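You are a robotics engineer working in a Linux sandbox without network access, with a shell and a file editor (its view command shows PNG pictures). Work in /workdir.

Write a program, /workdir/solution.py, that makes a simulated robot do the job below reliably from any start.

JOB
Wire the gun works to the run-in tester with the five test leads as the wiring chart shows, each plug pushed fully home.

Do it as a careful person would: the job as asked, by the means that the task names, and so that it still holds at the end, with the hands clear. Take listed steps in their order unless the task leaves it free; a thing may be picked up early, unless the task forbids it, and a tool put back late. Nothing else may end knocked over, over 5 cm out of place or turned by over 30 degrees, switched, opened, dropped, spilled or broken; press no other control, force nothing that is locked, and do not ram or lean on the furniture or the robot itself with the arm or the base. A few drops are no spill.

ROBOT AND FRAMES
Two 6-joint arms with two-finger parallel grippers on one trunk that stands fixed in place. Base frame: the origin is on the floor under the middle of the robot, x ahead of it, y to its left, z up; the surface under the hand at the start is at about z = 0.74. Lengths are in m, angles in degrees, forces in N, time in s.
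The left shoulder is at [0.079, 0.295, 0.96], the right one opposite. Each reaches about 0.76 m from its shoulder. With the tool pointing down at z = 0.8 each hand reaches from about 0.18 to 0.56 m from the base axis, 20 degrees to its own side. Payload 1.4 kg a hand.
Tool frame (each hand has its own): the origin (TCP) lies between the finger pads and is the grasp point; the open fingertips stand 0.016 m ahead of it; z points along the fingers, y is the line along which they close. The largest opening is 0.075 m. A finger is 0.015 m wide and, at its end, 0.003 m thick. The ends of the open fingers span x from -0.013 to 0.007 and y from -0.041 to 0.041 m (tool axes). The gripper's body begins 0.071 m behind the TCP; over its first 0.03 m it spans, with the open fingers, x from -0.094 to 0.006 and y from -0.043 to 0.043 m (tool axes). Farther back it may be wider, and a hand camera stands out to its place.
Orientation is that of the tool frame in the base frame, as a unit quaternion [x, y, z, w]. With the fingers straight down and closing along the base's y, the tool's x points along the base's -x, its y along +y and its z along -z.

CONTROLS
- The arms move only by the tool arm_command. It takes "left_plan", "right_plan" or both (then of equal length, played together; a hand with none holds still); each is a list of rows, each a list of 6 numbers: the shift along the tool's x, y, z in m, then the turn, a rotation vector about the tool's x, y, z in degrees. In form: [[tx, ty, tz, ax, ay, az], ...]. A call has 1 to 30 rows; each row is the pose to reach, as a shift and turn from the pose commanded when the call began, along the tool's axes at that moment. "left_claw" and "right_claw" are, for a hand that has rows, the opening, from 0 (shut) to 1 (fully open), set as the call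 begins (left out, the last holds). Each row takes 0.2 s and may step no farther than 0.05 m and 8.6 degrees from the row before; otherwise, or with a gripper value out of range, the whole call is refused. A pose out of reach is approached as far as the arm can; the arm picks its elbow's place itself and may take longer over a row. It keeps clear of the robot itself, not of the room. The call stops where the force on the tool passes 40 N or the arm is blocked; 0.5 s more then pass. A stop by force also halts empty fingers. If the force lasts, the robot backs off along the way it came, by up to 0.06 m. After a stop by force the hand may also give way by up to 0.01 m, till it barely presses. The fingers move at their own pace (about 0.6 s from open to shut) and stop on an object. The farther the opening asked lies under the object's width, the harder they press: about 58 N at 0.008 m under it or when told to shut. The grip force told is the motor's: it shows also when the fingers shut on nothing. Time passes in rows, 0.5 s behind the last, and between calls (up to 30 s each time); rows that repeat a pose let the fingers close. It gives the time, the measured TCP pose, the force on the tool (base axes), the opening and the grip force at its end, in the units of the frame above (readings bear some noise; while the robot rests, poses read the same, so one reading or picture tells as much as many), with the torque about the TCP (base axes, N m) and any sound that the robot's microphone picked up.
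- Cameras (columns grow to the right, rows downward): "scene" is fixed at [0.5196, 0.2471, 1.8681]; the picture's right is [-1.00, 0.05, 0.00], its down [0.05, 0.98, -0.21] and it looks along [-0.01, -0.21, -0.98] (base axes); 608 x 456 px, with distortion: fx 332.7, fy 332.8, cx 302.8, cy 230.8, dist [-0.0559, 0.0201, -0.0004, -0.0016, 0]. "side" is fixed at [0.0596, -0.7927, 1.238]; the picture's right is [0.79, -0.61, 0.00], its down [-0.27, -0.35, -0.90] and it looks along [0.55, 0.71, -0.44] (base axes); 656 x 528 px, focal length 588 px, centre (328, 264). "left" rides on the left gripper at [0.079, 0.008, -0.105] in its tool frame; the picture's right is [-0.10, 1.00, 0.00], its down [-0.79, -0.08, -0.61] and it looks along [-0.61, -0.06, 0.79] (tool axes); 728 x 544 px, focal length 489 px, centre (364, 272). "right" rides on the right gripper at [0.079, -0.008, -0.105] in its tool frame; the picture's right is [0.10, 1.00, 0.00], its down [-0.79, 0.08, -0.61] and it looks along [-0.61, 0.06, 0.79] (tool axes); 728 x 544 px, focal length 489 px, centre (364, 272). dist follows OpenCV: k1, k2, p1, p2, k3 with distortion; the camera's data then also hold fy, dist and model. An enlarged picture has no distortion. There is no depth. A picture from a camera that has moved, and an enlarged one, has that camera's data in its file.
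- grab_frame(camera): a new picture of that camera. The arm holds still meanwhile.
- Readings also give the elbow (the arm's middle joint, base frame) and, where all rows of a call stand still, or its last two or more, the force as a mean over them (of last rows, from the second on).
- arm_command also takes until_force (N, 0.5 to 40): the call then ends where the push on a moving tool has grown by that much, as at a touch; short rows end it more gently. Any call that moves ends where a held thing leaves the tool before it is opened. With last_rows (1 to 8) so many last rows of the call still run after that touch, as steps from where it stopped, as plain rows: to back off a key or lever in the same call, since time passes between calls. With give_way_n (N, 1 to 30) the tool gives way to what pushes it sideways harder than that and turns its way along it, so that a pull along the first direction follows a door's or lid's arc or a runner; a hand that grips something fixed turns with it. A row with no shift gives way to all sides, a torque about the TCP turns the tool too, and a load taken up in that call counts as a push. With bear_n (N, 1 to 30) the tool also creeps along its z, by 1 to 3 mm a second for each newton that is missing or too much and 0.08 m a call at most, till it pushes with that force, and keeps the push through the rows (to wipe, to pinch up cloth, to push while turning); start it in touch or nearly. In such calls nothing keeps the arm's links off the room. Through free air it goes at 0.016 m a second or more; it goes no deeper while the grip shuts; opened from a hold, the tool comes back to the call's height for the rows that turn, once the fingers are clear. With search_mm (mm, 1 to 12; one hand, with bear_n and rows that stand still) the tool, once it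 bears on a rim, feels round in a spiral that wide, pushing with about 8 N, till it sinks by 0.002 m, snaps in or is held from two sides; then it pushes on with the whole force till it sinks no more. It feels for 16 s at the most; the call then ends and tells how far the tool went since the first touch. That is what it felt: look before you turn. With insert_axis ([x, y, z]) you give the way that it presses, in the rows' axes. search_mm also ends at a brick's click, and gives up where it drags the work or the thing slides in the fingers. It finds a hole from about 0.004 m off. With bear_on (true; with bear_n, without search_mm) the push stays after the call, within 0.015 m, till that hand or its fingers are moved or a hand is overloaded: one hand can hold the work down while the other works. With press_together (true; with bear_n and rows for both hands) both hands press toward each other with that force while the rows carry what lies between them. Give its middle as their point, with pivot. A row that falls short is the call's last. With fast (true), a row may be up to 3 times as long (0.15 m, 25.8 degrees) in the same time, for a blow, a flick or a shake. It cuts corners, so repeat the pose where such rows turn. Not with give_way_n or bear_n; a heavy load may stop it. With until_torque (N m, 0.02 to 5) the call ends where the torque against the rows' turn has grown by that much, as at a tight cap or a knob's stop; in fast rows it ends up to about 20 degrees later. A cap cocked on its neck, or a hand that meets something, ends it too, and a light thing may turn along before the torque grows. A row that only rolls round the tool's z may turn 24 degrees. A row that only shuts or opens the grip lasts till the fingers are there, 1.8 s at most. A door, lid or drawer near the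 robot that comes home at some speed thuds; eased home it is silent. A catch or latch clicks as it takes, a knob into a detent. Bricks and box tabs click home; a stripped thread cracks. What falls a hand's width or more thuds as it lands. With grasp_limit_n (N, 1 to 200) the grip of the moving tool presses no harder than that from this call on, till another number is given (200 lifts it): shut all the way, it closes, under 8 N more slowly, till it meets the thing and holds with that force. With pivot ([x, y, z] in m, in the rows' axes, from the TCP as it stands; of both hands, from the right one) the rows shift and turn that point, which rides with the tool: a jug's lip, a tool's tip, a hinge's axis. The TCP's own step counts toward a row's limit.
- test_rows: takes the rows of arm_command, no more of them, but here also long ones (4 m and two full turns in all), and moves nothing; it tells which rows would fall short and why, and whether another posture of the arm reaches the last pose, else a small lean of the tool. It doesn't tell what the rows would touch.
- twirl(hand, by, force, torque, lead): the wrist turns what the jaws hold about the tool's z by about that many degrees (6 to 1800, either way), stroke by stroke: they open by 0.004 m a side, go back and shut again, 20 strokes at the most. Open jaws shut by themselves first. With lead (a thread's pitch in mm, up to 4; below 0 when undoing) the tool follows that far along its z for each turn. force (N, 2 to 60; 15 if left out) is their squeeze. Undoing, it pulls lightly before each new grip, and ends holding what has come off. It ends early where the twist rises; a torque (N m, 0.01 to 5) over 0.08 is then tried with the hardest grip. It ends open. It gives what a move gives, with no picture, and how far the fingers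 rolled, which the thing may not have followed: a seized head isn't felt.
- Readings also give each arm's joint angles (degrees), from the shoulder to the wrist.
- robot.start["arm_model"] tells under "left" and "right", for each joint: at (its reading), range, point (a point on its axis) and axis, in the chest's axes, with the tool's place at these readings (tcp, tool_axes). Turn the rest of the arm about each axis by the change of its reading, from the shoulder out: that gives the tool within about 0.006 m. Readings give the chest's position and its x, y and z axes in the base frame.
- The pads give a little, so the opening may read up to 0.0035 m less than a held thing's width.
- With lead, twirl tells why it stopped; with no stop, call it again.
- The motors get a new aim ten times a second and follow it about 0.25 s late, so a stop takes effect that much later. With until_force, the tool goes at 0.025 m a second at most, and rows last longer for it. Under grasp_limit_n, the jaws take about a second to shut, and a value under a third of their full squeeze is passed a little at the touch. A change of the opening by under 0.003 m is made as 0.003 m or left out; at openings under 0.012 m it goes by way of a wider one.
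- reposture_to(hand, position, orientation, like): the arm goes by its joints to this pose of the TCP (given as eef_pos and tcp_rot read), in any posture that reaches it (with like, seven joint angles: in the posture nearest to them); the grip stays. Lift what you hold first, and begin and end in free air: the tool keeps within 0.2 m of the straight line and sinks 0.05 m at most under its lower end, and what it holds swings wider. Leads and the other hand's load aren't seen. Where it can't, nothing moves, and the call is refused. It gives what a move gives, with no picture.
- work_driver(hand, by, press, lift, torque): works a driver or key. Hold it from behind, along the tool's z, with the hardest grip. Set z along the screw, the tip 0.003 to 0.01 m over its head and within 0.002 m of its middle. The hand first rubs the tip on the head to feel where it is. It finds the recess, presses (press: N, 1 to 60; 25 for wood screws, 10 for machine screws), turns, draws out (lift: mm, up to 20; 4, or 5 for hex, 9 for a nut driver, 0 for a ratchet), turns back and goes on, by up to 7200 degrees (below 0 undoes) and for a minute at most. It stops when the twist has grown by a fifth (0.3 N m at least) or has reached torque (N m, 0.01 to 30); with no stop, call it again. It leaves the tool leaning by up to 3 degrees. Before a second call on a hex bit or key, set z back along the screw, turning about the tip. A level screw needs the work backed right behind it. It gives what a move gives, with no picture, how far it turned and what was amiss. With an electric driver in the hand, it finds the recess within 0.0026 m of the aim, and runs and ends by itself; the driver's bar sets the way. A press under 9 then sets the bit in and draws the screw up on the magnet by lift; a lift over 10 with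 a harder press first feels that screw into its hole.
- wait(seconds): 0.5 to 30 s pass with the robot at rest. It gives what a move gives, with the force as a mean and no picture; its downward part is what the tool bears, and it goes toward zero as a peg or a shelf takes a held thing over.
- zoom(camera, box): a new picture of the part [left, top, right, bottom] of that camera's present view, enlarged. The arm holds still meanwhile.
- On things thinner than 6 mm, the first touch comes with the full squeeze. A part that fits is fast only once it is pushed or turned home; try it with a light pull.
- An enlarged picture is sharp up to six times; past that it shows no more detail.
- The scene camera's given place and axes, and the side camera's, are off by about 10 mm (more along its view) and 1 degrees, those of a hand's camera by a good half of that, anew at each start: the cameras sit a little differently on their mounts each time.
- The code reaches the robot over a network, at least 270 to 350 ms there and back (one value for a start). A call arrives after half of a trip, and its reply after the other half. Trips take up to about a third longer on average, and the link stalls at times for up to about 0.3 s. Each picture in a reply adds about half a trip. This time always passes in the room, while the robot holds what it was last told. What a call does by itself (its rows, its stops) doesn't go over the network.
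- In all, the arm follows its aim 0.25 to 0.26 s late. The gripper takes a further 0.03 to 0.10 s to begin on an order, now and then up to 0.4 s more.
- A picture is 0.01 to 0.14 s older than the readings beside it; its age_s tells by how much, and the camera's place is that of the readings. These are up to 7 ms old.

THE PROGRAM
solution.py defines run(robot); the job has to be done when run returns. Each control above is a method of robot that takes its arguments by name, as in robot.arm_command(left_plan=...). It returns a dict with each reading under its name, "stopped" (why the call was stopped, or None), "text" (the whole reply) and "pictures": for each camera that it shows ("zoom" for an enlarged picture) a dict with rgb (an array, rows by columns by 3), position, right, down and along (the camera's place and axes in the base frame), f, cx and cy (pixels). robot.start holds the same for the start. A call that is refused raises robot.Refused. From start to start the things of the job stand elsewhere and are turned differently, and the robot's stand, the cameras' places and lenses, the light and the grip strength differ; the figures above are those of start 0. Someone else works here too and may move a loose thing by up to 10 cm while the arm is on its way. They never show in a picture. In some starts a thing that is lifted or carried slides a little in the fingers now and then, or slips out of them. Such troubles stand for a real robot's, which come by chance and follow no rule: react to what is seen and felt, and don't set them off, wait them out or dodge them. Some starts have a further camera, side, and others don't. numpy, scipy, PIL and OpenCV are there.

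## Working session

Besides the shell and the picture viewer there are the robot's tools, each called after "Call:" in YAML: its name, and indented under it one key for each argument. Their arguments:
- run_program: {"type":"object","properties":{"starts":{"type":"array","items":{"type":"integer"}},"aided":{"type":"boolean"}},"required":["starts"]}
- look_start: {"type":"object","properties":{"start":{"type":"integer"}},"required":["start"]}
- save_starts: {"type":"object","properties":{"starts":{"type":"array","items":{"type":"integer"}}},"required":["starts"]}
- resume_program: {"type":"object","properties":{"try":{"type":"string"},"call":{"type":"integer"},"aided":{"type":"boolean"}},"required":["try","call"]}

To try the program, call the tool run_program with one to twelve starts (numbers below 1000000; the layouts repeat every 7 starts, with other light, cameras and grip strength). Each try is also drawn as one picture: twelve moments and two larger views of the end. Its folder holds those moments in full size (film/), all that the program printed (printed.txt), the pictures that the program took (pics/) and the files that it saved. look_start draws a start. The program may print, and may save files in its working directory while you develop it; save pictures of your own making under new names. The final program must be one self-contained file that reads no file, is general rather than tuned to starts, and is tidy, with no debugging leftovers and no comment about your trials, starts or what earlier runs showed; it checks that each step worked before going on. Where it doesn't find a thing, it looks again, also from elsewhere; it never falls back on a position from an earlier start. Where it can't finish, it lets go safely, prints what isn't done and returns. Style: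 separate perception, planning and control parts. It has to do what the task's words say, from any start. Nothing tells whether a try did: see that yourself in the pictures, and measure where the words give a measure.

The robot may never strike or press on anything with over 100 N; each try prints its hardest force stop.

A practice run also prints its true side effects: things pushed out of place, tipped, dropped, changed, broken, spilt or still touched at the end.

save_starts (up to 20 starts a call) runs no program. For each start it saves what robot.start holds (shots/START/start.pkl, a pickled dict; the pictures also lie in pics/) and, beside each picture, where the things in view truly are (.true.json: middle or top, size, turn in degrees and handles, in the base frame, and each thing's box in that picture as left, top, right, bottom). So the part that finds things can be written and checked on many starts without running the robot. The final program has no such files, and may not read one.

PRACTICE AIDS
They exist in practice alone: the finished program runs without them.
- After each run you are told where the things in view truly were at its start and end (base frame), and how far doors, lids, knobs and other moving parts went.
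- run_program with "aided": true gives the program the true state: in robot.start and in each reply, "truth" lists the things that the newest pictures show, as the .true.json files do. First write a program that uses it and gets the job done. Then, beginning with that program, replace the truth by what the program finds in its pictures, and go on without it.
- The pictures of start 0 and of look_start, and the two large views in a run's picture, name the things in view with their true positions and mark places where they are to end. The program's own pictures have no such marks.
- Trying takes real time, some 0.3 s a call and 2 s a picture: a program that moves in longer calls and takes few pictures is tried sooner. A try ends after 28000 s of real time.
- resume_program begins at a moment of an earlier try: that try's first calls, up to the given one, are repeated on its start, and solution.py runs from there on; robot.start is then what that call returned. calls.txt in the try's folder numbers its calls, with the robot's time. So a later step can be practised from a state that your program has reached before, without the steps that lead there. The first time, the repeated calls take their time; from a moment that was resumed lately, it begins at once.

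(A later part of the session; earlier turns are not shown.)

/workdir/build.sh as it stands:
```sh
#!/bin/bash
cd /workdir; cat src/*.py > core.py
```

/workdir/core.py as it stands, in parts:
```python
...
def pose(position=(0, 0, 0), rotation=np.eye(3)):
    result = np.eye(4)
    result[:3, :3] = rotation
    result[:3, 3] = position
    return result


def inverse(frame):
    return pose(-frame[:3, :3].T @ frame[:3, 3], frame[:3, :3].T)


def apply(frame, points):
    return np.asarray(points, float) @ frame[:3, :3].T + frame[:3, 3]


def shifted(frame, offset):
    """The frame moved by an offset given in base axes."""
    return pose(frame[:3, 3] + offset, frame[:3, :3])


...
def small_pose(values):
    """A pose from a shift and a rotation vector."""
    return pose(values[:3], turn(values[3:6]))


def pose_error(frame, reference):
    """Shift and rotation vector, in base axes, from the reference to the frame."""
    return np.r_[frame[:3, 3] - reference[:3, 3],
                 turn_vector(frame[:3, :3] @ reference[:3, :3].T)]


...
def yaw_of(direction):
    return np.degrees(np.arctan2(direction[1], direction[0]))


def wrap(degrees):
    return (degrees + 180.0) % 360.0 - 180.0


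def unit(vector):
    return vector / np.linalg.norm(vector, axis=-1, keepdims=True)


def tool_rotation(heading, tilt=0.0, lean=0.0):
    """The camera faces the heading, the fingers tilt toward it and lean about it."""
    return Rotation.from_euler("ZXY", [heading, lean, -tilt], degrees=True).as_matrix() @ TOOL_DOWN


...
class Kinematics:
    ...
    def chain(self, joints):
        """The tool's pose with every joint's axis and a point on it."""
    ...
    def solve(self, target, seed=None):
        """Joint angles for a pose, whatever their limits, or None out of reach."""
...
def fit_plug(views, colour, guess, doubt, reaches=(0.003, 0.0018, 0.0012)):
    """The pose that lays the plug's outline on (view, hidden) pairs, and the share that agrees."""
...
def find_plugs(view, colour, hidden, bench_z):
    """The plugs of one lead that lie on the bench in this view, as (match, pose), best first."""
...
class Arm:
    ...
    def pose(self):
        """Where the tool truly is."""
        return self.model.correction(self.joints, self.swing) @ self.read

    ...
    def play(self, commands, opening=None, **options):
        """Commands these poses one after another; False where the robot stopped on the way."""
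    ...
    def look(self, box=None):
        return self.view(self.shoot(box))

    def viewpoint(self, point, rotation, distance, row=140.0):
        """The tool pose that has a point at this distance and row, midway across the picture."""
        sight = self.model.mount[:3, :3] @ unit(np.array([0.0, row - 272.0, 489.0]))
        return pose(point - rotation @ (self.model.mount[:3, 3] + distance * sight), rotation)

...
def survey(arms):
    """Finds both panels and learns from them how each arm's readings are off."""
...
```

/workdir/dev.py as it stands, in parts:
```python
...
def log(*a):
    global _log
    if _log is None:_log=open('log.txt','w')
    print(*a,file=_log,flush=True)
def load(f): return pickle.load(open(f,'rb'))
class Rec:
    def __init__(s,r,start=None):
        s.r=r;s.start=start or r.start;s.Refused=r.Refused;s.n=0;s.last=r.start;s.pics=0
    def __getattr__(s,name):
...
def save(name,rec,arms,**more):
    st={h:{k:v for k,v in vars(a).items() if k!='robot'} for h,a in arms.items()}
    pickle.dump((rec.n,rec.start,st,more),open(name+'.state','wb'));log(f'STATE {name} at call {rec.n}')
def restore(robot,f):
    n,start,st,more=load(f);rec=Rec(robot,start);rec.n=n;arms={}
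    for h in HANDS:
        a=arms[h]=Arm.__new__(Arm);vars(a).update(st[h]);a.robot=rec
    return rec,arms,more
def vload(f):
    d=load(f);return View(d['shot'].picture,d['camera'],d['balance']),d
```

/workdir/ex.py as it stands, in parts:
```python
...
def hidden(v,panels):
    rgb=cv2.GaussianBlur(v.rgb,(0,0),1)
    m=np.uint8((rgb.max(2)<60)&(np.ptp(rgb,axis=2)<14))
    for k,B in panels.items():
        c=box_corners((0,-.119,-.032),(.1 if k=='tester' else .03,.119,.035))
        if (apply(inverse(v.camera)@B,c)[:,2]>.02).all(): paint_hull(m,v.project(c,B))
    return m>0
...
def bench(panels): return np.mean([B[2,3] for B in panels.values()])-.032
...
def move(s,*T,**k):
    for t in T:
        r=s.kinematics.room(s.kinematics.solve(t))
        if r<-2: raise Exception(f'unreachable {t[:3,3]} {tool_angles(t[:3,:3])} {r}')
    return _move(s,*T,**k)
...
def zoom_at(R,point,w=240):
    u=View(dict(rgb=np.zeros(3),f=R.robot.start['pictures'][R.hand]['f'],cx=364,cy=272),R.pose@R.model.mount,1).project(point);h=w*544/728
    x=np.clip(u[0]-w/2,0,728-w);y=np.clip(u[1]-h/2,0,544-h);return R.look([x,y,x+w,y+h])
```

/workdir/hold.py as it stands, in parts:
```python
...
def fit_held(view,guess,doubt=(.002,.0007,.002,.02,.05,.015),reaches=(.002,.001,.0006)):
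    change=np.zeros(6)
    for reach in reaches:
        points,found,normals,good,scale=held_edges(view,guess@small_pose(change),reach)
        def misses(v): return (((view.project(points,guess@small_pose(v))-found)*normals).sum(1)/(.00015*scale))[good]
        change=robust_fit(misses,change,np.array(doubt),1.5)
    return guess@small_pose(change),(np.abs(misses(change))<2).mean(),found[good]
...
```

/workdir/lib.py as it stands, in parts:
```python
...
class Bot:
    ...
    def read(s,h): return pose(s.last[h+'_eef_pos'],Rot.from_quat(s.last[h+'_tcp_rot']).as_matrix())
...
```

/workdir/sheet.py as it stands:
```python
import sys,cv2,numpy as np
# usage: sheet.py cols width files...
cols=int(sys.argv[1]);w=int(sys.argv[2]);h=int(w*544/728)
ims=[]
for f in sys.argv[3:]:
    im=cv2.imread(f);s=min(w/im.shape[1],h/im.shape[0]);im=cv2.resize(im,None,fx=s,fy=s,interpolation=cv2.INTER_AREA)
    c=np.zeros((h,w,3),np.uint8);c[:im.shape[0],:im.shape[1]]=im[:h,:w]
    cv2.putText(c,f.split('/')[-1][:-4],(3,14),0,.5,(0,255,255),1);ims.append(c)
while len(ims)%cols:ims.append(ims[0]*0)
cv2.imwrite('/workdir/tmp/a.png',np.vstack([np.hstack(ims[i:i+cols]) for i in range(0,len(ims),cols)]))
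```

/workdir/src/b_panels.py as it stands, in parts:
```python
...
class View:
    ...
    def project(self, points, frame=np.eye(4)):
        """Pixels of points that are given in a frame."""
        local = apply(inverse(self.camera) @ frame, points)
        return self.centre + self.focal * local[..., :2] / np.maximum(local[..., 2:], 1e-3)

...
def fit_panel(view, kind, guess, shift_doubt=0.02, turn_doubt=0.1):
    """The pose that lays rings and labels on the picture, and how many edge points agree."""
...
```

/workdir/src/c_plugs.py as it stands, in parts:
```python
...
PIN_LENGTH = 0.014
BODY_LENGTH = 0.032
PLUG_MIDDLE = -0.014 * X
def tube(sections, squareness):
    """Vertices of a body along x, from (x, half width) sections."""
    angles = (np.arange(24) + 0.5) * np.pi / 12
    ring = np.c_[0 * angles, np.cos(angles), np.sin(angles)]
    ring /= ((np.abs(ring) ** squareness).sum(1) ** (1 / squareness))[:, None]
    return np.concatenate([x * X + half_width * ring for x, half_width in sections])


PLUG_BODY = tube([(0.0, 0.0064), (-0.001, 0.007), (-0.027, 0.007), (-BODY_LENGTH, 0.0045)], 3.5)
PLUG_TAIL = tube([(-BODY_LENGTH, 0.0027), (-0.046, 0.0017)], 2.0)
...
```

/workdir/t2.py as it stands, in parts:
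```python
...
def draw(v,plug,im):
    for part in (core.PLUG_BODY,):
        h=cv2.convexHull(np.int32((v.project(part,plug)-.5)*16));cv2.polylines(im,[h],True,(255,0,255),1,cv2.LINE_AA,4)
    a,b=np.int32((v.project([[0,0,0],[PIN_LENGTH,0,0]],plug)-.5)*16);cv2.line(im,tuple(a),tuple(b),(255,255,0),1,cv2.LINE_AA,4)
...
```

View /workdir/tmp/a.png

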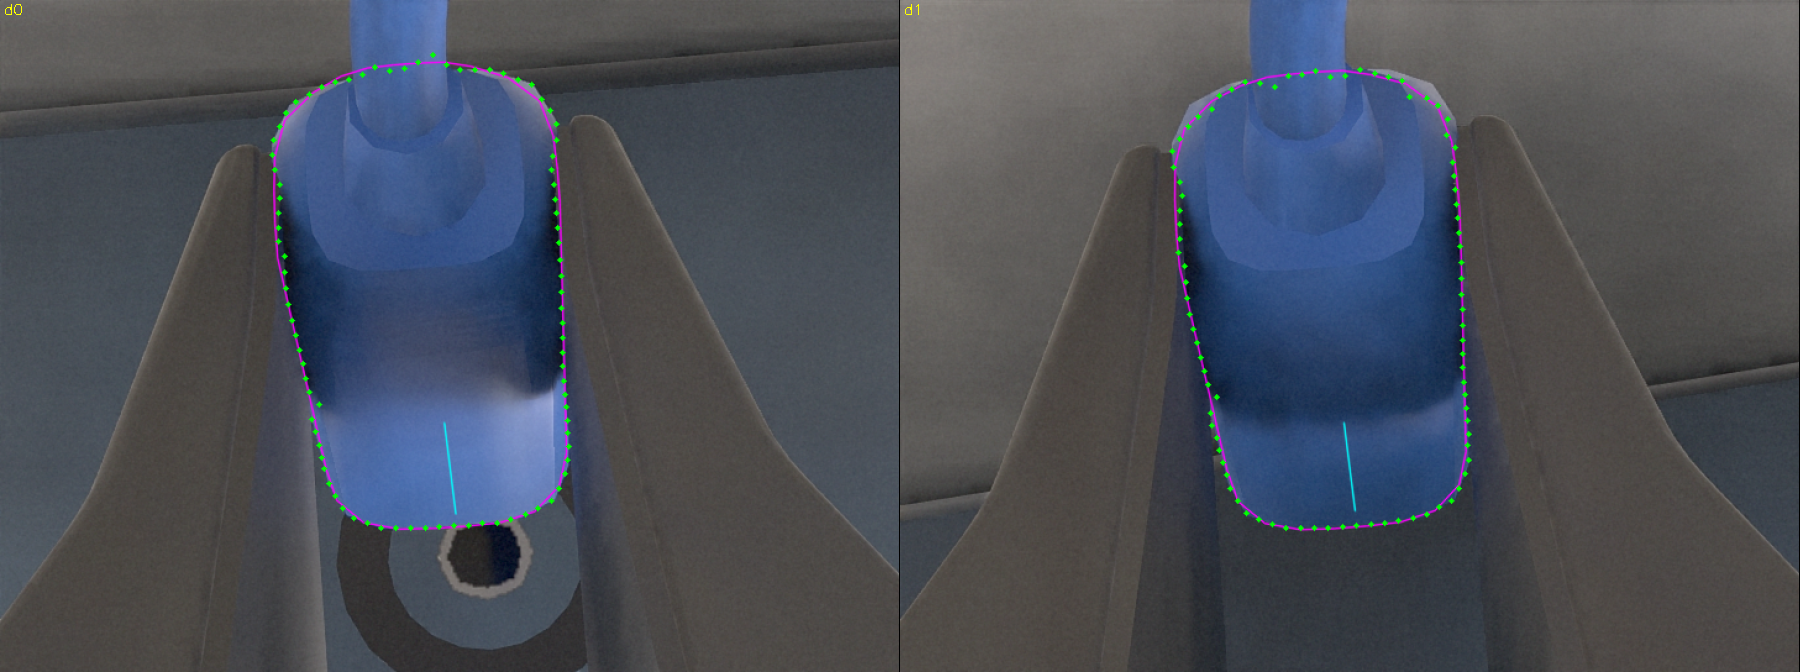

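```bash
cd /workdir; python3 -c "
import json
d=json.load(open('shots/0/pics/000_scene.true.json')) if __import__('os').path.exists('shots/0/pics/000_scene.true.json') else None
print(d)
" | head -c 1500; ls shots/0 shots/0/pics
cat > solution.py <<'EOF'
import sys; sys.path.insert(0,'/workdir')
from ex import *
def run(robot):
    rec,arms,m=restore(robot,'/workdir/runs/006_start0/survey.state');panels=m['panels'];L,R=arms['left'],arms['right']
    z=bench(panels)+.007
    c=np.array([.39,-.433,z])
    R.move(R.viewpoint(c,tool_rotation(0,0),.2,120),opening=.075);v=R.look()
    s,P=min(find_plugs(v,'red',hidden(v,panels),bench(panels)),key=lambda a:np.linalg.norm(a[1][:3,3]-c));log(s,P)
    c=apply(P,PLUG_MIDDLE);y=yaw_of(P[:,0])
    for h,t,d in ((y+180,-15,.17),(y+180,25,.19),(y+90,-15,.17),(y+90,25,.19),(y+270,-15,.17),(y+225,10,.17)):
        T=R.viewpoint(c,tool_rotation(wrap(h),t),d,90)
        try: R.move(T)
        except Exception as e: log(e);continue
        zoom_at(R,c,230)
    pickle.dump(P,open('P.pkl','wb'))
EOF
```

```text
{'time_s': 0.0, 'things': [{'name': 'brown test lead', 'centre': [0.541, -0.326, 0.743], 'corners': [[0.648, -0.31, 0.742], [0.413, -0.301, 0.747], [0.413, -0.349, 0.747], [0.642, -0.352, 0.742]], 'top_z': 0.747, 'box': [260, 125, 326, 144]}, {'name': 'brown plug', 'centre': [0.388, -0.349, 0.747], 'size': [0.014, 0.014, 0.054], 'yaw': 36.0, 'tilt': 90, 'foot_top_z': [0.74, 0.754], 'box': [326, 123, 340, 128]}, {'name': 'brown plug', 'centre': [0.388, -0.301, 0.747], 'size': [0.014, 0.014, 0.054], 'yaw': 40.0, 'tilt': 90, 'foot_top_z': [0.74, 0.754], 'box': [326, 136, 341, 141]}, {'name': 'blue test lead', 'centre': [0.532, 0.314, 0.749], 'corners': [[0.641, 0.306, 0.745], [0.639, 0.343, 0.745], [0.402, 0.321, 0.747], [0.413, 0.274, 0.747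]], 'top_z': 0.759, 'box': [265, 300, 339, 328]}, {'name': 'blue plug', 'centre': [0.389, 0.269, 0.747], 'size': [0.014, 0.014, 0.054], 'yaw': 49.0, 'tilt': 90, 'foot_top_z': [0.74, 0.754]}, {'name': 'blue plug', 'centre': [0.378, 0.316, 0.747], 'size': [0.014, 0.014, 0.054], 'yaw': 11.0, 'tilt': 90, 'foot_top_z': [0.74, 0.754], 'box': [338, 310, 354, 316]}, {'name': 'green test lead', 'centre': [0.62, 0.291, 0.743], 'corners': [[0.728, 0.296, 0.742], [0.496, 0.329, 0.747], [0.49, 0.282, 0.747], [0.718, 0.255, 0.742]], 'top_z': 0.747, 'box': [239, 294, 311, 319]}, {'name': 'green plug', 'centre': [0.465, 0.284, 0.747], 'size': [0.014, 0.014, 0.054], 'yaw': 59.0, 'tilt': 90, 'foot_top_z': [0.74, 0.754], 'box': [314, 301, 328, 306]}, {'name': 'shots/0:
pics
start.pkl

shots/0/pics:
000_left.json
000_left.png
000_left.true.json
000_right.json
000_right.png
000_right.true.json
000_scene.json
000_scene.png
000_scene.true.json
000_side.json
000_side.png
000_side.true.json
```

Call:
resume_program:
  try: "006_start0"
  call: 56

```text
start 0: the program crashed; ended at 97 s after 2 calls; force stops 0; side effects: none; picture: runs/011_start0/film.png
truly, at the start (base frame, m): brown test lead middle [0.541, -0.326, 0.743]; brown plug middle [0.388, -0.349, 0.747], turned 36.0 degrees; brown plug middle [0.388, -0.301, 0.747], turned 40.0 degrees; blue test lead middle [0.532, 0.314, 0.749]; blue plug middle [0.389, 0.269, 0.747], turned 49.0 degrees; blue plug middle [0.378, 0.316, 0.747], turned 11.0 degrees; green test lead middle [0.62, 0.291, 0.743]; green plug middle [0.465, 0.284, 0.747], turned 59.0 degrees; green plug middle [0.471, 0.332, 0.747], turned 52.0 degrees; red test lead middle [0.546, -0.43, 0.743]; red plug middle [0.392, -0.436, 0.747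], turned -27.0 degrees; red plug middle [0.397, -0.388, 0.747], turned -69.0 degrees; yellow test lead middle [0.63, 0.448, 0.743]; yellow plug middle [0.48, 0.416, 0.747], turned 3.0 degrees; yellow plug middle [0.477, 0.464, 0.747], turned -59.0 degrees; wiring chart middle [0.692, 0.004, 0.907], turned -89.0 degrees
truly, at the end (base frame, m): brown test lead middle [0.541, -0.326, 0.743]; brown plug middle [0.388, -0.349, 0.747], turned 36.0 degrees; brown plug middle [0.388, -0.301, 0.747], turned 40.0 degrees; blue test lead middle [0.532, 0.314, 0.749]; blue plug middle [0.389, 0.269, 0.747], turned 49.0 degrees; blue plug middle [0.378, 0.316, 0.747], turned 11.0 degrees; green test lead middle [0.62, 0.291, 0.743]; green plug middle [0.465, 0.284, 0.747], turned 59.0 degrees; green plug middle [0.471, 0.332, 0.747], turned 52.0 degrees; red test lead middle [0.546, -0.43, 0.743]; red plug middle [0.392, -0.436, 0.747], turned -27.0 degrees; red plug middle [0.397, -0.388, 0.747], turned -69.0 degrees; yellow test lead middle [0.63, 0.448, 0.743]; yellow plug middle [0.48, 0.416, 0.747], turned 3.0 degrees; yellow plug middle [0.477, 0.464, 0.747], turned -59.0 degrees
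Traceback (most recent call last):
  File "solution.py", line 7, in run
    R.move(R.viewpoint(c,tool_rotation(0,0),.2,120),opening=.075);v=R.look()
                                                                    ~~~~~~^^
  File "/workdir/core.py", line 687, in look
    return self.view(self.shoot(box))
                     ~~~~~~~~~~^^^^^
  File "/workdir/dev.py", line 32, in shoot
    pickle.dump(dict(shot=shot,camera=s.model.camera(shot),tool=s.pose,mount=s.model.mount,balance=s.balance,truth=getattr(s.robot,'truth',None)),open(f'p{k:03d}.pkl','wb'))
    ~~~~~~~~~~~^^^^^^^^^^^^^^^^^^^^^^^^^^^^^^^^^^^^^^^^^^^^^^^^^^^^^^^^^^^^^^^^^^^^^^^^^^^^^^^^^^^^^^^^^^^^^^^^^^^^^^^^^^^^^^^^^^^^^^^^^^^^^^^^^^^^^^^^^^^^^^^^^^^^^^^^^^^^^^
AttributeError: Can't get local object 'Rec.__getattr__.<locals>.call'
```

```bash
cd /workdir; sed -i 's/s.last=r.start;s.pics=0/s.last=r.start;s.pics=0;s.truth=None/' dev.py; grep -n "s.truth=None" dev.py
```

```text
15:        s.r=r;s.start=start or r.start;s.Refused=r.Refused;s.n=0;s.last=r.start;s.pics=0;s.truth=None
```

Call:
resume_program:
  try: "006_start0"
  call: 56

```text
start 0: the program ran to its end; ended at 123 s after 15 calls; force stops 0; side effects: none; picture: runs/012_start0/film.png
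truly, at the start (base frame, m): brown test lead middle [0.541, -0.326, 0.743]; brown plug middle [0.388, -0.349, 0.747], turned 36.0 degrees; brown plug middle [0.388, -0.301, 0.747], turned 40.0 degrees; blue test lead middle [0.532, 0.314, 0.749]; blue plug middle [0.389, 0.269, 0.747], turned 49.0 degrees; blue plug middle [0.378, 0.316, 0.747], turned 11.0 degrees; green test lead middle [0.62, 0.291, 0.743]; green plug middle [0.465, 0.284, 0.747], turned 59.0 degrees; green plug middle [0.471, 0.332, 0.747], turned 52.0 degrees; red test lead middle [0.546, -0.43, 0.743]; red plug middle [0.392, -0.436, 0.747], turned -27.0 degrees; red plug middle [0.397, -0.388, 0.747], turned -69.0 degrees; yellow test lead middle [0.63, 0.448, 0.743]; yellow plug middle [0.48, 0.416, 0.747], turned 3.0 degrees; yellow plug middle [0.477, 0.464, 0.747], turned -59.0 degrees; wiring chart middle [0.692, 0.004, 0.907], turned -89.0 degrees
truly, at the end (base frame, m): brown test lead middle [0.541, -0.326, 0.743]; brown plug middle [0.388, -0.349, 0.747], turned 36.0 degrees; brown plug middle [0.388, -0.301, 0.747], turned 40.0 degrees; blue test lead middle [0.532, 0.314, 0.749]; blue plug middle [0.389, 0.269, 0.747], turned 49.0 degrees; blue plug middle [0.378, 0.316, 0.747], turned 11.0 degrees; green test lead middle [0.62, 0.291, 0.743]; green plug middle [0.465, 0.284, 0.747], turned 59.0 degrees; green plug middle [0.471, 0.332, 0.747], turned 52.0 degrees; red test lead middle [0.546, -0.43, 0.743]; red plug middle [0.392, -0.436, 0.747], turned -27.0 degrees; red plug middle [0.397, -0.388, 0.747], turned -69.0 degrees; yellow test lead middle [0.63, 0.448, 0.743]; yellow plug middle [0.48, 0.416, 0.747], turned 3.0 degrees; yellow plug middle [0.477, 0.464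, 0.747], turned -59.0 degrees
```

```bash
cd /workdir; export OMP_NUM_THREADS=1; cat runs/012_start0/log.txt; cat > t3.py <<'EOF'
from hold import *
from t2 import draw
import glob
P=load('runs/012_start0/P.pkl')
for k,f in enumerate(sorted(glob.glob('runs/012_start0/p0*.pkl'))[1:]):
    v,d=vload(f)
    Q,sh=fit_plug([(v,np.zeros(v.rgb.shape[:2],bool))],'red',P,(.005,.005,.001,.01,.01,.1));print(sh,pose_error(Q,P)*MM)
    im=np.uint8(255*(d['shot'].picture['rgb'][:,:,::-1]/255)**.8).copy();draw(v,Q,im);cv2.imwrite(f'tmp/d{k}.png',im)
EOF
rm tmp/d?.png; python3 t3.py; python3 sheet.py 3 660 tmp/d?.png
```

```text
  c57 t=96.2 r n=7 [ 0.3931 -0.4325  0.8267] [-0.2 -0.   0.3] e=[-3.7 -0.4  2.2  0.3 -0.1 -0.1] F=[-2.6  0.7 -1.2] gap=0.075 g=0.0 
  c58 picture 0
0.9377377564647982 [[-0.9935 -0.1142 -0.0004  0.3717]
 [ 0.1142 -0.9935 -0.0001 -0.4316]
 [-0.0004 -0.0001  1.      0.7476]
 [ 0.      0.      0.      1.    ]]
  c59 t=99.1 r n=5 [ 0.4246 -0.4361  0.7927] [ -6.9 -14.7   0. ] e=[ 0.2 -1.4  1.9 -0.  -0.4 -0.3] F=[-3.   1.8  0.5] gap=0.075 g=0.0 
  c60 picture 1
  c61 t=102.1 r n=8 [ 0.3743 -0.4278  0.8192] [-6.5 24.4 -0.3] e=[-0.3  0.9 -1.3 -0.2  0.6 -0.1] F=[ 1.9 -2.2  0.5] gap=0.075 g=0.0 
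  c62 picture 2
  c63 t=107.3 r n=19 [ 0.3848 -0.4714  0.7927] [-96.2 -14.8   0.1] e=[ 0.4  0.2  1.9 -0.2 -0.1  0.2] F=[-4.6  2.8  0.2] gap=0.075 g=0.0 
  c64 picture 3
  c65 t=110.3 r n=8 [ 0.3897 -0.4228  0.8195] [-96.4  24.8  -0.3] e=[ 0.6 -0.  -1.1  0.2  0.2  0.2] F=[ 1.9 -0.6 -0.6] gap=0.075 g=0.1 
  c66 picture 4
  c68 t=118.7 r n=31 [ 0.3849 -0.395   0.7888] [ 83.2 -14.9   0.5] e=[-1.3 -0.6 -2.   0.1  0.4 -0.2] F=[ 1.3  0.3 -1. ] gap=0.075 g=0.0 
  c69 picture 5
  c70 t=122.3 r n=11 [ 0.3964 -0.4192  0.8014] [38.9  9.6  0.3] e=[-0.5 -0.1 -1.9 -0.   0.5  0.3] F=[-1.9  1.7 -0.2] gap=0.075 g=0.0 
  c71 picture 6
0.9333333333333333 [ 0.5113  0.3735  0.0993  0.3772 -0.8065 -0.079 ]
0.9 [-2.1507  0.2303 -0.5801  0.1585 -0.9997 -0.0955]
0.9222222222222223 [ 0.84    0.1873  0.1394 -1.2195 -0.5855  0.0679]
0.9333333333333333 [ 1.611   5.0154  1.7785 -0.0424 -0.3296  0.9182]
0.9222222222222223 [ 2.5463  0.0799  1.0463  0.1684 -0.7505 -0.1109]
0.9 [-0.4155 -1.6314  0.93    0.7178 -0.4067 -0.5676]
```

View /workdir/tmp/a.png

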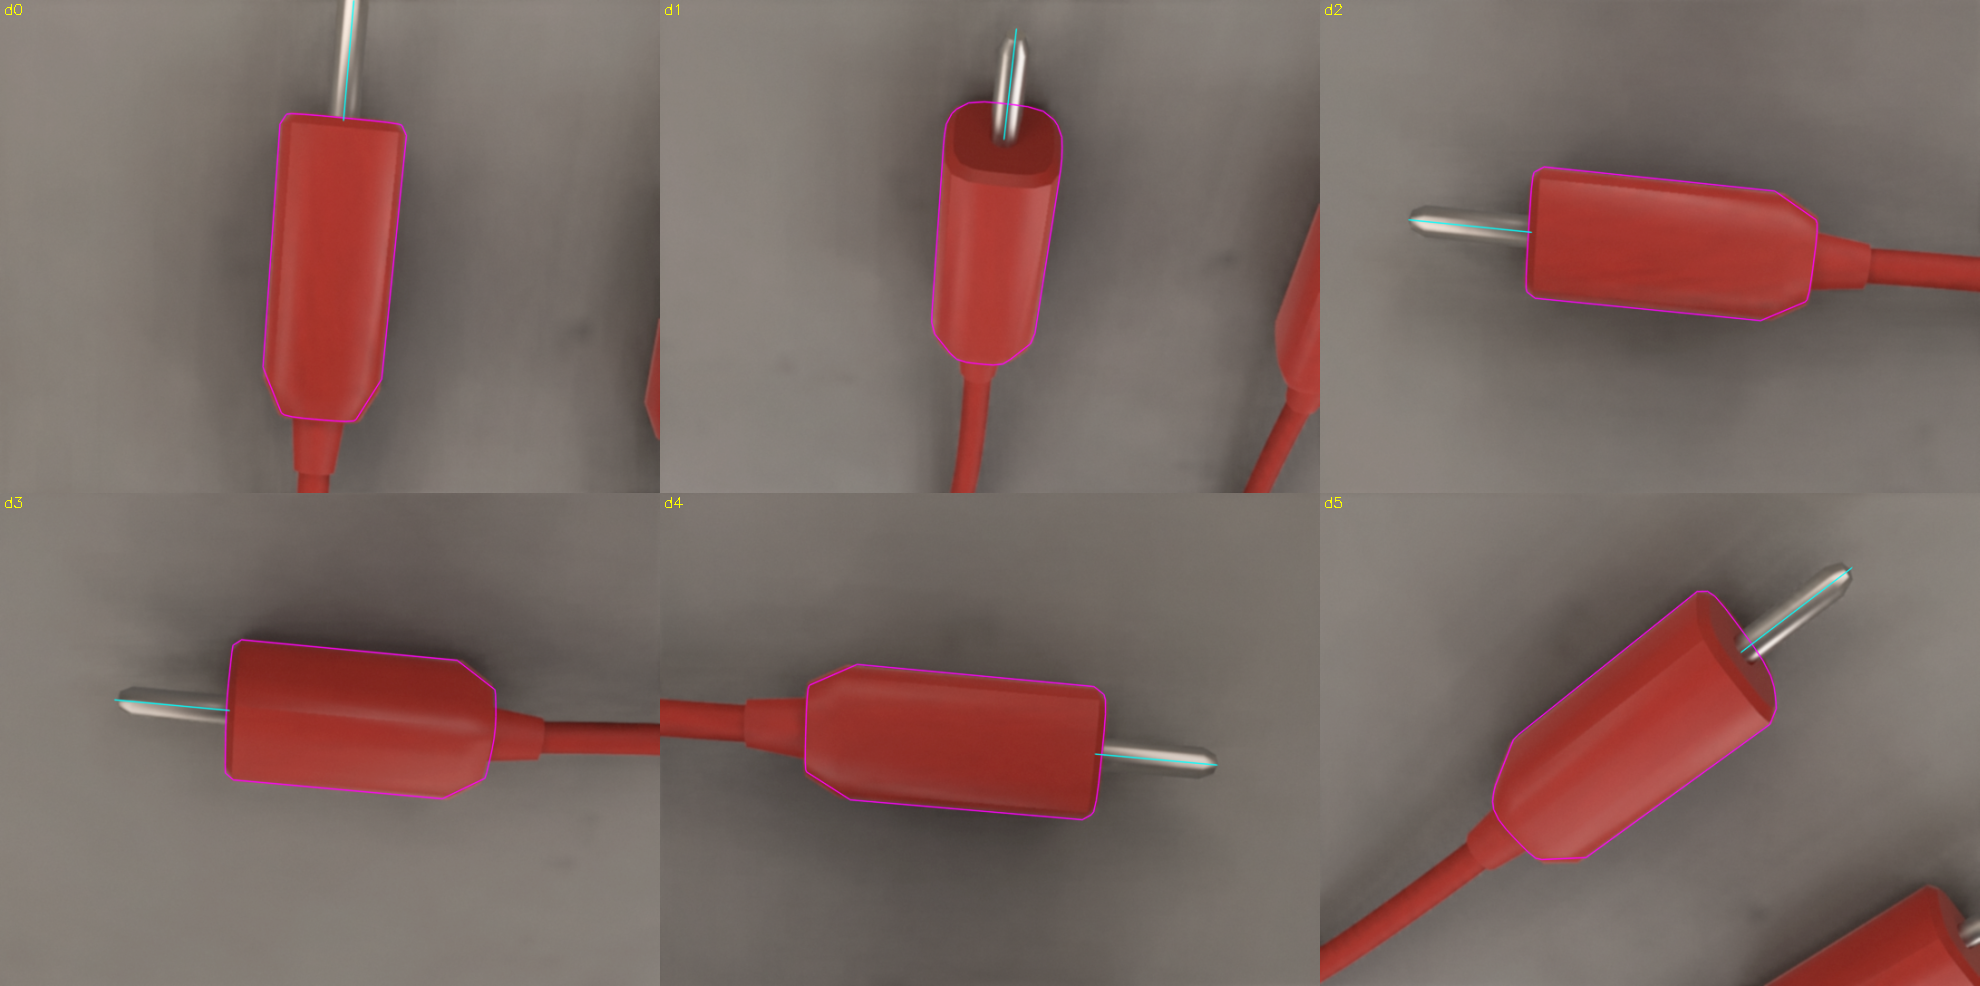

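```bash
cd /workdir; export OMP_NUM_THREADS=1; cat > t4.py <<'EOF'
from hold import *
import glob,hold
from t2 import draw
P=load('runs/012_start0/P.pkl')
V=[];
for f in sorted(glob.glob('runs/012_start0/p0*.pkl'))[1:]:
    v,d=vload(f);Q,sh=fit_plug([(v,np.zeros(v.rgb.shape[:2],bool))],'red',P,(.005,.005,.001,.01,.01,.1));Q,sh,found=fit_held(v,Q,(.002,.002,.002,.01,.01,.02),(.0006,.0005));V.append((v,Q,found,d))
def body(p,N,ph):
    w,sq,c,cw,t,L,rw=p
    a=(np.arange(N)+ph)*2*np.pi/N
    r=np.c_[0*a,np.sign(np.cos(a))*np.abs(np.cos(a))**(2/sq),np.sign(np.sin(a))*np.abs(np.sin(a))**(2/sq)]
    return np.concatenate([x*X+h*r for x,h in ((0,cw),(-c,w),(-t,w),(-L,rw))])*1e-3
def dist(pix,found):
    h=pix[cv2.convexHull(pix.astype(np.float32),returnPoints=False).ravel()]
    n=unit((np.roll(h,-1,0)-h)[:,::-1]*[1,-1]);return ((found[:,None]-h[None])*n[None]).sum(2).max(1)
for N,ph in ((16,0),(16,.5),(20,0),(24,0),(12,0),(32,0)):
    def res(x):
        B=body(x[:7],N,ph);out=[]
        for i,(v,Q,found,d) in enumerate(V):
            e=x[11+6*i:17+6*i];T=P@small_pose([*(x[7:10]*1e-3),0,0,x[10]*.01])@small_pose(e*[1e-3,1e-3,1e-3,.005,.005,.005])
            out+=[dist(v.project(B,T),found)/.7,e*[1,1,1,1,1,1]]
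        return np.concatenate(out)
    r=least_squares(res,np.r_[7,3.5,1,6.4,27,32,4.5,np.zeros(4+6*len(V))],loss='soft_l1',diff_step=None,max_nfev=40)
    print(N,ph,round(r.cost,1),r.x[:11].round(2),np.abs(r.x[11:].reshape(-1,6)).max(0).round(1))
EOF
python3 t4.py
```

```text
16 0 137.1 [ 7.15  3.61  1.3   6.12 28.88 33.16  4.94 -0.64 -0.34 -4.19 -0.16] [1.2 0.3 0.7 1.5 3.2 1.5]
16 0.5 125.1 [ 7.11  3.91  1.26  6.06 28.82 33.17  4.88 -0.64 -0.29 -4.2  -0.13] [1.2 0.3 0.7 4.7 3.1 1.5]
20 0 126.1 [ 7.11  3.8   1.3   6.08 28.86 33.16  4.89 -0.65 -0.32 -4.18 -0.14] [1.2 0.3 0.7 2.1 3.3 1.4]
24 0 122.8 [ 7.1   3.73  1.28  6.08 28.87 33.16  4.9  -0.65 -0.31 -4.2  -0.14] [1.2 0.3 0.7 2.7 3.1 1.3]
12 0 159.6 [ 7.2   3.82  1.27  6.2  28.88 33.15  4.97 -0.67 -0.35 -4.19 -0.14] [ 1.2  0.4  0.8 12.3  3.5  1.8]
32 0 123.5 [ 7.09  3.75  1.28  6.07 28.87 33.15  4.89 -0.66 -0.32 -4.19 -0.13] [1.2 0.3 0.7 2.4 3.1 1.4]
```

```bash
cd /workdir; export OMP_NUM_THREADS=1; python3 - <<'EOF'
s=open('src/c_plugs.py').read()
s=s.replace("BODY_LENGTH = 0.032","BODY_LENGTH = 0.0325").replace("tube([(0.0, 0.0064), (-0.001, 0.007), (-0.027, 0.007), (-BODY_LENGTH, 0.0045)], 3.5)","tube([(0.0, 0.006), (-0.0012, 0.007), (-0.0283, 0.007), (-BODY_LENGTH, 0.0048)], 3.7)")
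open('src/c_plugs.py','w').write(s)
EOF
./build.sh; python3 hold.py; python3 sheet.py 2 900 tmp/d0.png tmp/d1.png
```

```text
0.9111111111111111 [ 6.8562 -0.9724 -2.9403  0.5504 -3.3236  0.1214]
0.9 [ 5.8212 -1.1051 -2.9828  0.3796 -2.9478  0.0693]
```

View /workdir/tmp/a.png

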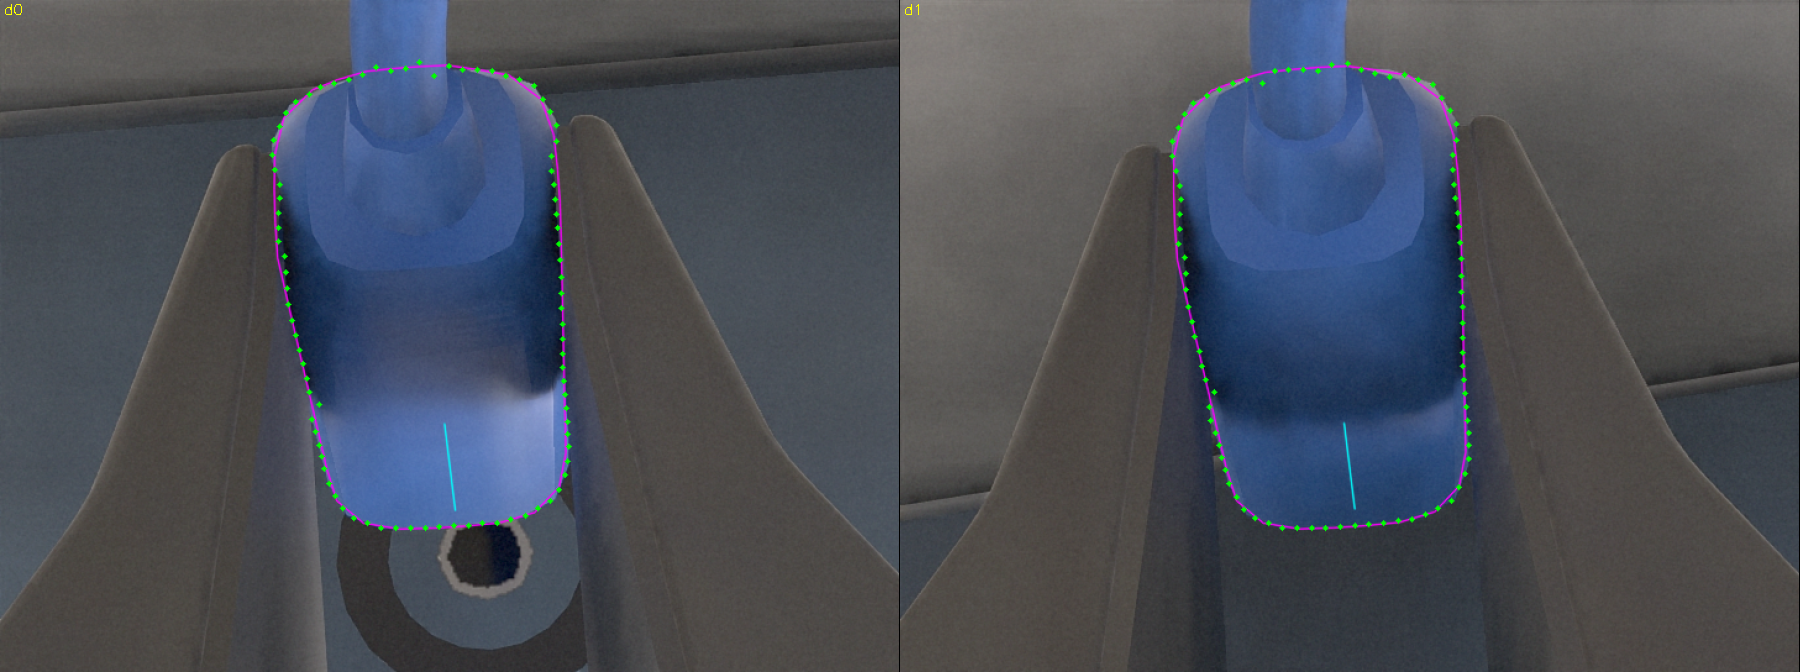

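```bash
cd /workdir; cat > ins.py <<'EOF'
from hold import *
K=np.array([80,75,65,10.5,10,9.])
TIP=PIN_LENGTH*X
def jac(arm,point):
    T,A,P=arm.kinematics.chain(arm.joints);point=apply(T@inverse(arm.pose),point)
    return np.c_[np.cross(A,point-P),A].T
def cmd_joints(arm):
    T=arm.kinematics.chain(arm.joints)[0]
    return arm.kinematics.solve(T@inverse(arm.read)@arm.commanded,arm.joints)
def wrench(arm,point):
    return np.linalg.solve(jac(arm,point).T,K*np.radians(cmd_joints(arm)-arm.joints))
def step(arm,point,shift=np.zeros(6),force=np.zeros(3),rows=2):
    J=jac(arm,point);dq=np.degrees(np.linalg.solve(J,shift)+J[:3].T@force/K)
    q=cmd_joints(arm);F=arm.read@inverse(arm.kinematics.chain(arm.joints)[0])
    base=arm.commanded@inverse(arm.kinematics.chain(q)[0])
    n=max(rows,int(np.abs(dq).max()/3)+1)
    c=[base@arm.kinematics.chain(q+dq*s)[0] for s in np.arange(1,n+1)/n]
    return arm.play(c+c[-1:])
def measure(arm,kind,B,H,k):
    v=arm.look();B2,n=fit_panel(v,kind,B,.004,.02)
    z=zoom_at(arm,apply(arm.pose@H,PLUG_MIDDLE),180)
    P,sh,_=fit_held(z,arm.pose@H,(.001,.0007,.001,.02,.05,.015))
    H2=inverse(arm.pose)@P;S=B2@pose(SOCKET_OFFSETS[k]*Y)
    log('   MEASURE panel',n,pose_error(B2,B)*MM,'plug',round(sh,2),pose_error(inverse(H)@H2,np.eye(4))*MM,'tip',(pose_error(inverse(S)@P@pose(TIP),np.eye(4))*MM).round(2))
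    return B2,H2
EOF
cat > solution.py <<'EOF'
import sys; sys.path.insert(0,'/workdir')
from ins import *
def run(robot):
    rec,arms,m=restore(robot,'/workdir/runs/008_start0/standoff.state');panels=m['panels'];L,R=arms['left'],arms['right'];H=m['H']@pose([.003,-.001,-.002])
    B,H=measure(L,'tester',panels['tester'],H,3);S=B@pose(SOCKET_OFFSETS[3]*Y)
    tip=lambda:L.pose@H@pose(TIP)
    def show(): log('      tip',(pose_error(tip(),S)*MM).round(2),'W',wrench(L,tip()[:3,3]).round(2))
    ray=unit(S[:3,3]-(L.pose@L.model.mount)[:3,3]);ray/=ray@S[:3,0];log(ray)
    for i in range(5):
        e=pose_error(shifted(S,-.005*ray),tip())
        if np.abs(e[1:3]).max()<.0003:break
        step(L,tip()[:3,3],e);show()
    B,H=measure(L,'tester',B,H,3);S=B@pose(SOCKET_OFFSETS[3]*Y);zoom_at(R,S[:3,3]+[-.02,0,0],150)
    save('near',rec,arms,panels=panels,H=H,B=B)
    for i in range(9):
        d=(tip()[:3,3]-S[:3,3])@S[:3,0]
        e=pose_error(shifted(S,min(d+.0015,0)*ray+max(d+.0015,0)*S[:3,0]),tip());e[3:]=0
        if d>0:e[1:3]*=.3
        step(L,tip()[:3,3],e);show()
    measure(L,'tester',B,H,3);zoom_at(R,S[:3,3]+[-.02,0,0],150)
    save('touch',rec,arms,panels=panels,H=H,B=B)
    for i in range(8):
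        ok=step(L,tip()[:3,3],force=3*S[:3,0]);show()
        if i%2: measure(L,'tester',B,H,3);zoom_at(R,S[:3,3]+[-.02,0,0],150)
        if not ok or np.abs((tip()[:3,3]-S[:3,3])[1:]).max()>.012:break
    save('pushed',rec,arms,panels=panels,H=H,B=B)
EOF
```

```text
(no output)
```

Call:
resume_program:
  try: "008_start0"
  call: 99

```text
start 0: the program ran to its end; ended at 192 s after 33 calls; force stops 0; side effects: ri blue lead a is still touched; picture: runs/013_start0/film.png
truly, at the start (base frame, m): brown test lead middle [0.541, -0.326, 0.743]; brown plug middle [0.388, -0.349, 0.747], turned 36.0 degrees; brown plug middle [0.388, -0.301, 0.747], turned 40.0 degrees; blue test lead middle [0.532, 0.314, 0.749]; blue plug middle [0.389, 0.269, 0.747], turned 49.0 degrees; blue plug middle [0.378, 0.316, 0.747], turned 11.0 degrees; green test lead middle [0.62, 0.291, 0.743]; green plug middle [0.465, 0.284, 0.747], turned 59.0 degrees; green plug middle [0.471, 0.332, 0.747], turned 52.0 degrees; red test lead middle [0.546, -0.43, 0.743]; red plug middle [0.392, -0.436, 0.747], turned -27.0 degrees; red plug middle [0.397, -0.388, 0.747], turned -69.0 degrees; yellow test lead middle [0.63, 0.448, 0.743]; yellow plug middle [0.48, 0.416, 0.747], turned 3.0 degrees; yellow plug middle [0.477, 0.464, 0.747], turned -59.0 degrees; wiring chart middle [0.692, 0.004, 0.907], turned -89.0 degrees
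truly, at the end (base frame, m): brown test lead middle [0.541, -0.326, 0.743]; brown plug middle [0.388, -0.349, 0.747], turned 36.0 degrees; brown plug middle [0.388, -0.301, 0.747], turned 40.0 degrees; blue test lead middle [0.432, 0.255, 0.76]; blue plug middle [0.462, 0.081, 0.777], turned -154.0 degrees; blue plug middle [0.303, 0.306, 0.747], turned -69.0 degrees; green test lead middle [0.618, 0.29, 0.743]; green plug middle [0.465, 0.275, 0.747], turned 6.0 degrees; green plug middle [0.468, 0.331, 0.747], turned -177.0 degrees; red test lead middle [0.546, -0.43, 0.743]; red plug middle [0.392, -0.436, 0.747], turned -27.0 degrees; red plug middle [0.397, -0.388, 0.747], turned -69.0 degrees; yellow test lead middle [0.63, 0.448, 0.743]; yellow plug middle [0.48, 0.416, 0.747], turned 58.0 degrees; yellow plug middle [0.477, 0.464, 0.747], turned -59.0 degrees; wiring chart middle [0.692, 0.004, 0.907], turned -89.0 degrees
```

```bash
cd /workdir; grep -v picture runs/013_start0/log.txt | sed 's/\[0\.4.*e=/e=/'; python3 sheet.py 3 640 runs/013_start0/p0{04,07,10,13,16,03}.jpg
```

```text
   MEASURE panel 164 [ 0.1243 -0.0626  0.1928 -0.0112  0.3846  0.001 ] plug 0.92 [ 3.2185 -0.0718 -0.8839  0.6702 -2.9953  0.1246] tip [-2.47 -1.71 -2.44  0.7  -3.48  0.19]
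[ 0.998  -0.006  -0.3112]
  c102 t=158.5 l n=3 e=[-2.7  0.3 -3.5  0.6  0.3 -0.1] F=[-1.  1. -1.] gap=0.0129 g=58.1 
      tip [-5.27  0.73 -1.86  0.1   0.12  0.05] W [ 0.35  1.27  1.43 -0.25  0.25 -0.16]
  c103 t=159.9 l n=3 e=[-2.1  0.6 -4.6  0.7  0.6 -0.1] F=[-0.4  0.  -0.4] gap=0.0129 g=58.5 
      tip [-4.5   0.44  0.21  0.1   0.27  0.05] W [-2.68  2.96  1.91 -0.66 -0.48 -0.33]
  c104 t=161.4 l n=3 e=[-1.3 -0.  -3.1  0.4  0.3 -0.1] F=[ 0.2  0.5 -0.6] gap=0.0129 g=58.0 
      tip [-3.96 -0.51  3.21 -0.34 -0.24 -0.02] W [-1.43  1.73  1.38 -0.35 -0.2  -0.18]
  c105 t=162.9 l n=3 e=[-1.8  0.2 -2.4  0.4  0.3 -0.1] F=[-0.2  0.2 -0.8] gap=0.0129 g=57.6 
      tip [-5.43  0.34  2.28 -0.01  0.01  0.06] W [-0.57  1.2   0.87 -0.25 -0.07 -0.14]
  c106 t=164.3 l n=3 e=[-1.9  0.9 -1.8  0.4  0.3  0. ] F=[-0.2 -0.3 -0.5] gap=0.0129 g=58.0 
      tip [-5.13  0.74  2.19 -0.01  0.01  0.06] W [ 0.21  0.34  0.38 -0.09  0.05 -0.06]
   MEASURE panel 171 [ 0.0951 -0.0177  0.0472  0.0327 -0.2374  0.024 ] plug 0.92 [ 0.2644 -0.1679 -0.2865  0.0934 -0.5388 -0.0116] tip [-4.98  0.6   2.    0.05 -0.29  0.02]
STATE near at call 109
  c110 t=167.6 l n=3 e=[-2.7  0.6 -0.3  0.2  0.2 -0. ] F=[-2.9  1.8 -0.3] gap=0.0129 g=57.4 
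      tip [-4.27 -0.33  2.55 -0.05 -0.4  -0.  ] W [ 2.63 -0.95 -0.48  0.2   0.53  0.06]
  c111 t=169.0 l n=3 e=[-2.6  0.4  0.4  0.2  0.2 -0. ] F=[-0.7  0.6  1.3] gap=0.0129 g=57.4 
      tip [-2.83 -0.45  1.53 -0.06 -0.39 -0.04] W [ 2.41 -0.7  -0.91  0.13  0.39  0.02]
  c112 t=170.4 l n=3 e=[-4.   0.9  0.3  0.3  0.3  0.1] F=[-1.4  0.3  0.1] gap=0.0129 g=58.5 
      tip [-2.81  0.66  0.26  0.02 -0.27  0.1 ] W [ 4.08 -1.46 -1.25  0.3   0.73  0.06]
  c113 t=171.9 l n=3 e=[-2.8  0.4 -0.2  0.2  0.2 -0. ] F=[-1.8  1.3  0. ] gap=0.0129 g=58.0 
      tip [-0.09 -0.56 -0.02 -0.06 -0.38 -0.04] W [ 2.74 -0.92 -0.61  0.2   0.53  0.05]
  c114 t=173.4 l n=3 e=[-1.8 -0.8  0.5  0.2 -0.   0.1] F=[-1.9  0.5 -0.9] gap=0.0129 g=57.5 
      tip [ 2.46 -1.2   0.79 -0.09 -0.62  0.07] W [ 1.78  0.5  -0.61 -0.12  0.28 -0.14]
  c115 t=174.9 l n=3 e=[-2.2 -0.5  0.7  0.2 -0.   0.2] F=[-1.9  0.1  1. ] gap=0.0129 g=58.4 
      tip [ 3.51 -0.43  0.66 -0.12 -0.62  0.19] W [ 2.77 -0.18 -0.78  0.04  0.51 -0.09]
  c116 t=176.3 l n=3 e=[-2.2  0.1  0.1  0.2 -0.   0.1] F=[-1.7  0.3  0.8] gap=0.0129 g=58.4 
      tip [ 4.98  0.25 -0.16 -0.1  -0.61  0.08] W [ 3.25 -1.01 -0.44  0.23  0.72  0.04]
  c117 t=177.8 l n=3 e=[-3.4  0.1 -0.1  0.3  0.2  0.1] F=[-1.4  0.9  0.7] gap=0.0129 g=58.2 
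      tip [ 5.19  0.24 -0.44  0.01 -0.35  0.1 ] W [ 3.12 -0.44 -0.77  0.09  0.56 -0.05]
  c118 t=179.3 l n=3 e=[-4.7  0.1 -0.1  0.6  0.4  0.1] F=[-3.   1.2  0.9] gap=0.0129 g=58.3 
      tip [ 5.38  0.22 -0.4   0.26 -0.24  0.04] W [ 3.83 -0.18 -1.1   0.    0.65 -0.11]
   MEASURE panel 163 [ 0.0441  0.2202 -0.2707 -0.0104 -0.0289 -0.0342] plug 0.91 [ 0.0707  0.0392 -0.0303 -0.2209  0.1648 -0.0295] tip [ 5.44  0.02 -0.2   0.05 -0.05  0.05]
STATE touch at call 121
  c122 t=182.4 l n=3 e=[-23.3   4.  -11.9   1.6   4.9  -1.1] F=[-2.9  0.1  0. ] gap=0.0129 g=57.7 
      tip [ 7.65  0.72  0.6  -0.03 -0.24  0.21] W [ 4.25  0.16 -1.44 -0.11 -0.04 -0.12]
  c123 t=183.8 l n=3 e=[-40.9   7.  -26.3   3.    9.   -2.4] F=[-7.2  1.4 -1.4] gap=0.0129 g=58.0 
      tip [10.32  1.16  0.92  0.09 -0.69  0.24] W [ 5.91  0.57 -0.76 -0.21 -0.17 -0.14]
   MEASURE panel 162 [ 1.6618  1.2093  1.0497  0.0281 -0.3532  0.2409] plug 0.92 [-0.02   -0.0623  0.2287 -0.2178  0.2307 -0.0518] tip [ 8.46 -0.18  0.03 -0.16 -0.11 -0.05]
  c127 t=187.0 l n=3 e=[-58.4   9.5 -41.5   4.4  13.1  -3.9] F=[-8.5  0.3 -1.8] gap=0.0129 g=58.3 
      tip [12.19  1.78  1.75  0.11 -1.04  0.13] W [ 8.77 -0.08 -0.59 -0.07 -0.09 -0.01]
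  c128 t=188.4 l n=3 e=[-73.6  10.5 -58.3   5.6  17.2  -4.9] F=[-10.    1.8  -2. ] gap=0.0129 g=57.9 
      tip [15.35  2.15  2.24 -0.02 -1.4   0.69] W [ 9.07  1.27 -0.09 -0.38 -0.64 -0.21]
   MEASURE panel 140 [ 3.2655  2.0776  2.264   0.0332 -0.6264  0.3993] plug 0.92 [ 0.0216  0.0795  0.067  -0.1265  0.2268 -0.0508] tip [11.8   0.01 -0.09 -0.19 -0.55  0.24]
  c132 t=192.2 l n=3 e=[-94.6   9.2 -78.4   7.1  22.5  -7.1] F=[ 0.3 -0.6 -1.3] gap=0.0129 g=57.8  || 
      tip [11.74  1.02 -0.29 -0.03 -0.47  0.3 ] W [-0. -0. -0. -0.  0.  0.]
STATE pushed at call 132[ WARN:0@0.027] global loadsave.cpp:275 findDecoder imread_('runs/013_start0/p016.jpg'): can't open/read file: check file path/integrity
Traceback (most recent call last):
  File "/workdir/sheet.py", line 6, in <module>
    im=cv2.imread(f);s=min(w/im.shape[1],h/im.shape[0]);im=cv2.resize(im,None,fx=s,fy=s,interpolation=cv2.INTER_AREA)
                             ^^^^^^^^
AttributeError: 'NoneType' object has no attribute 'shape'
```

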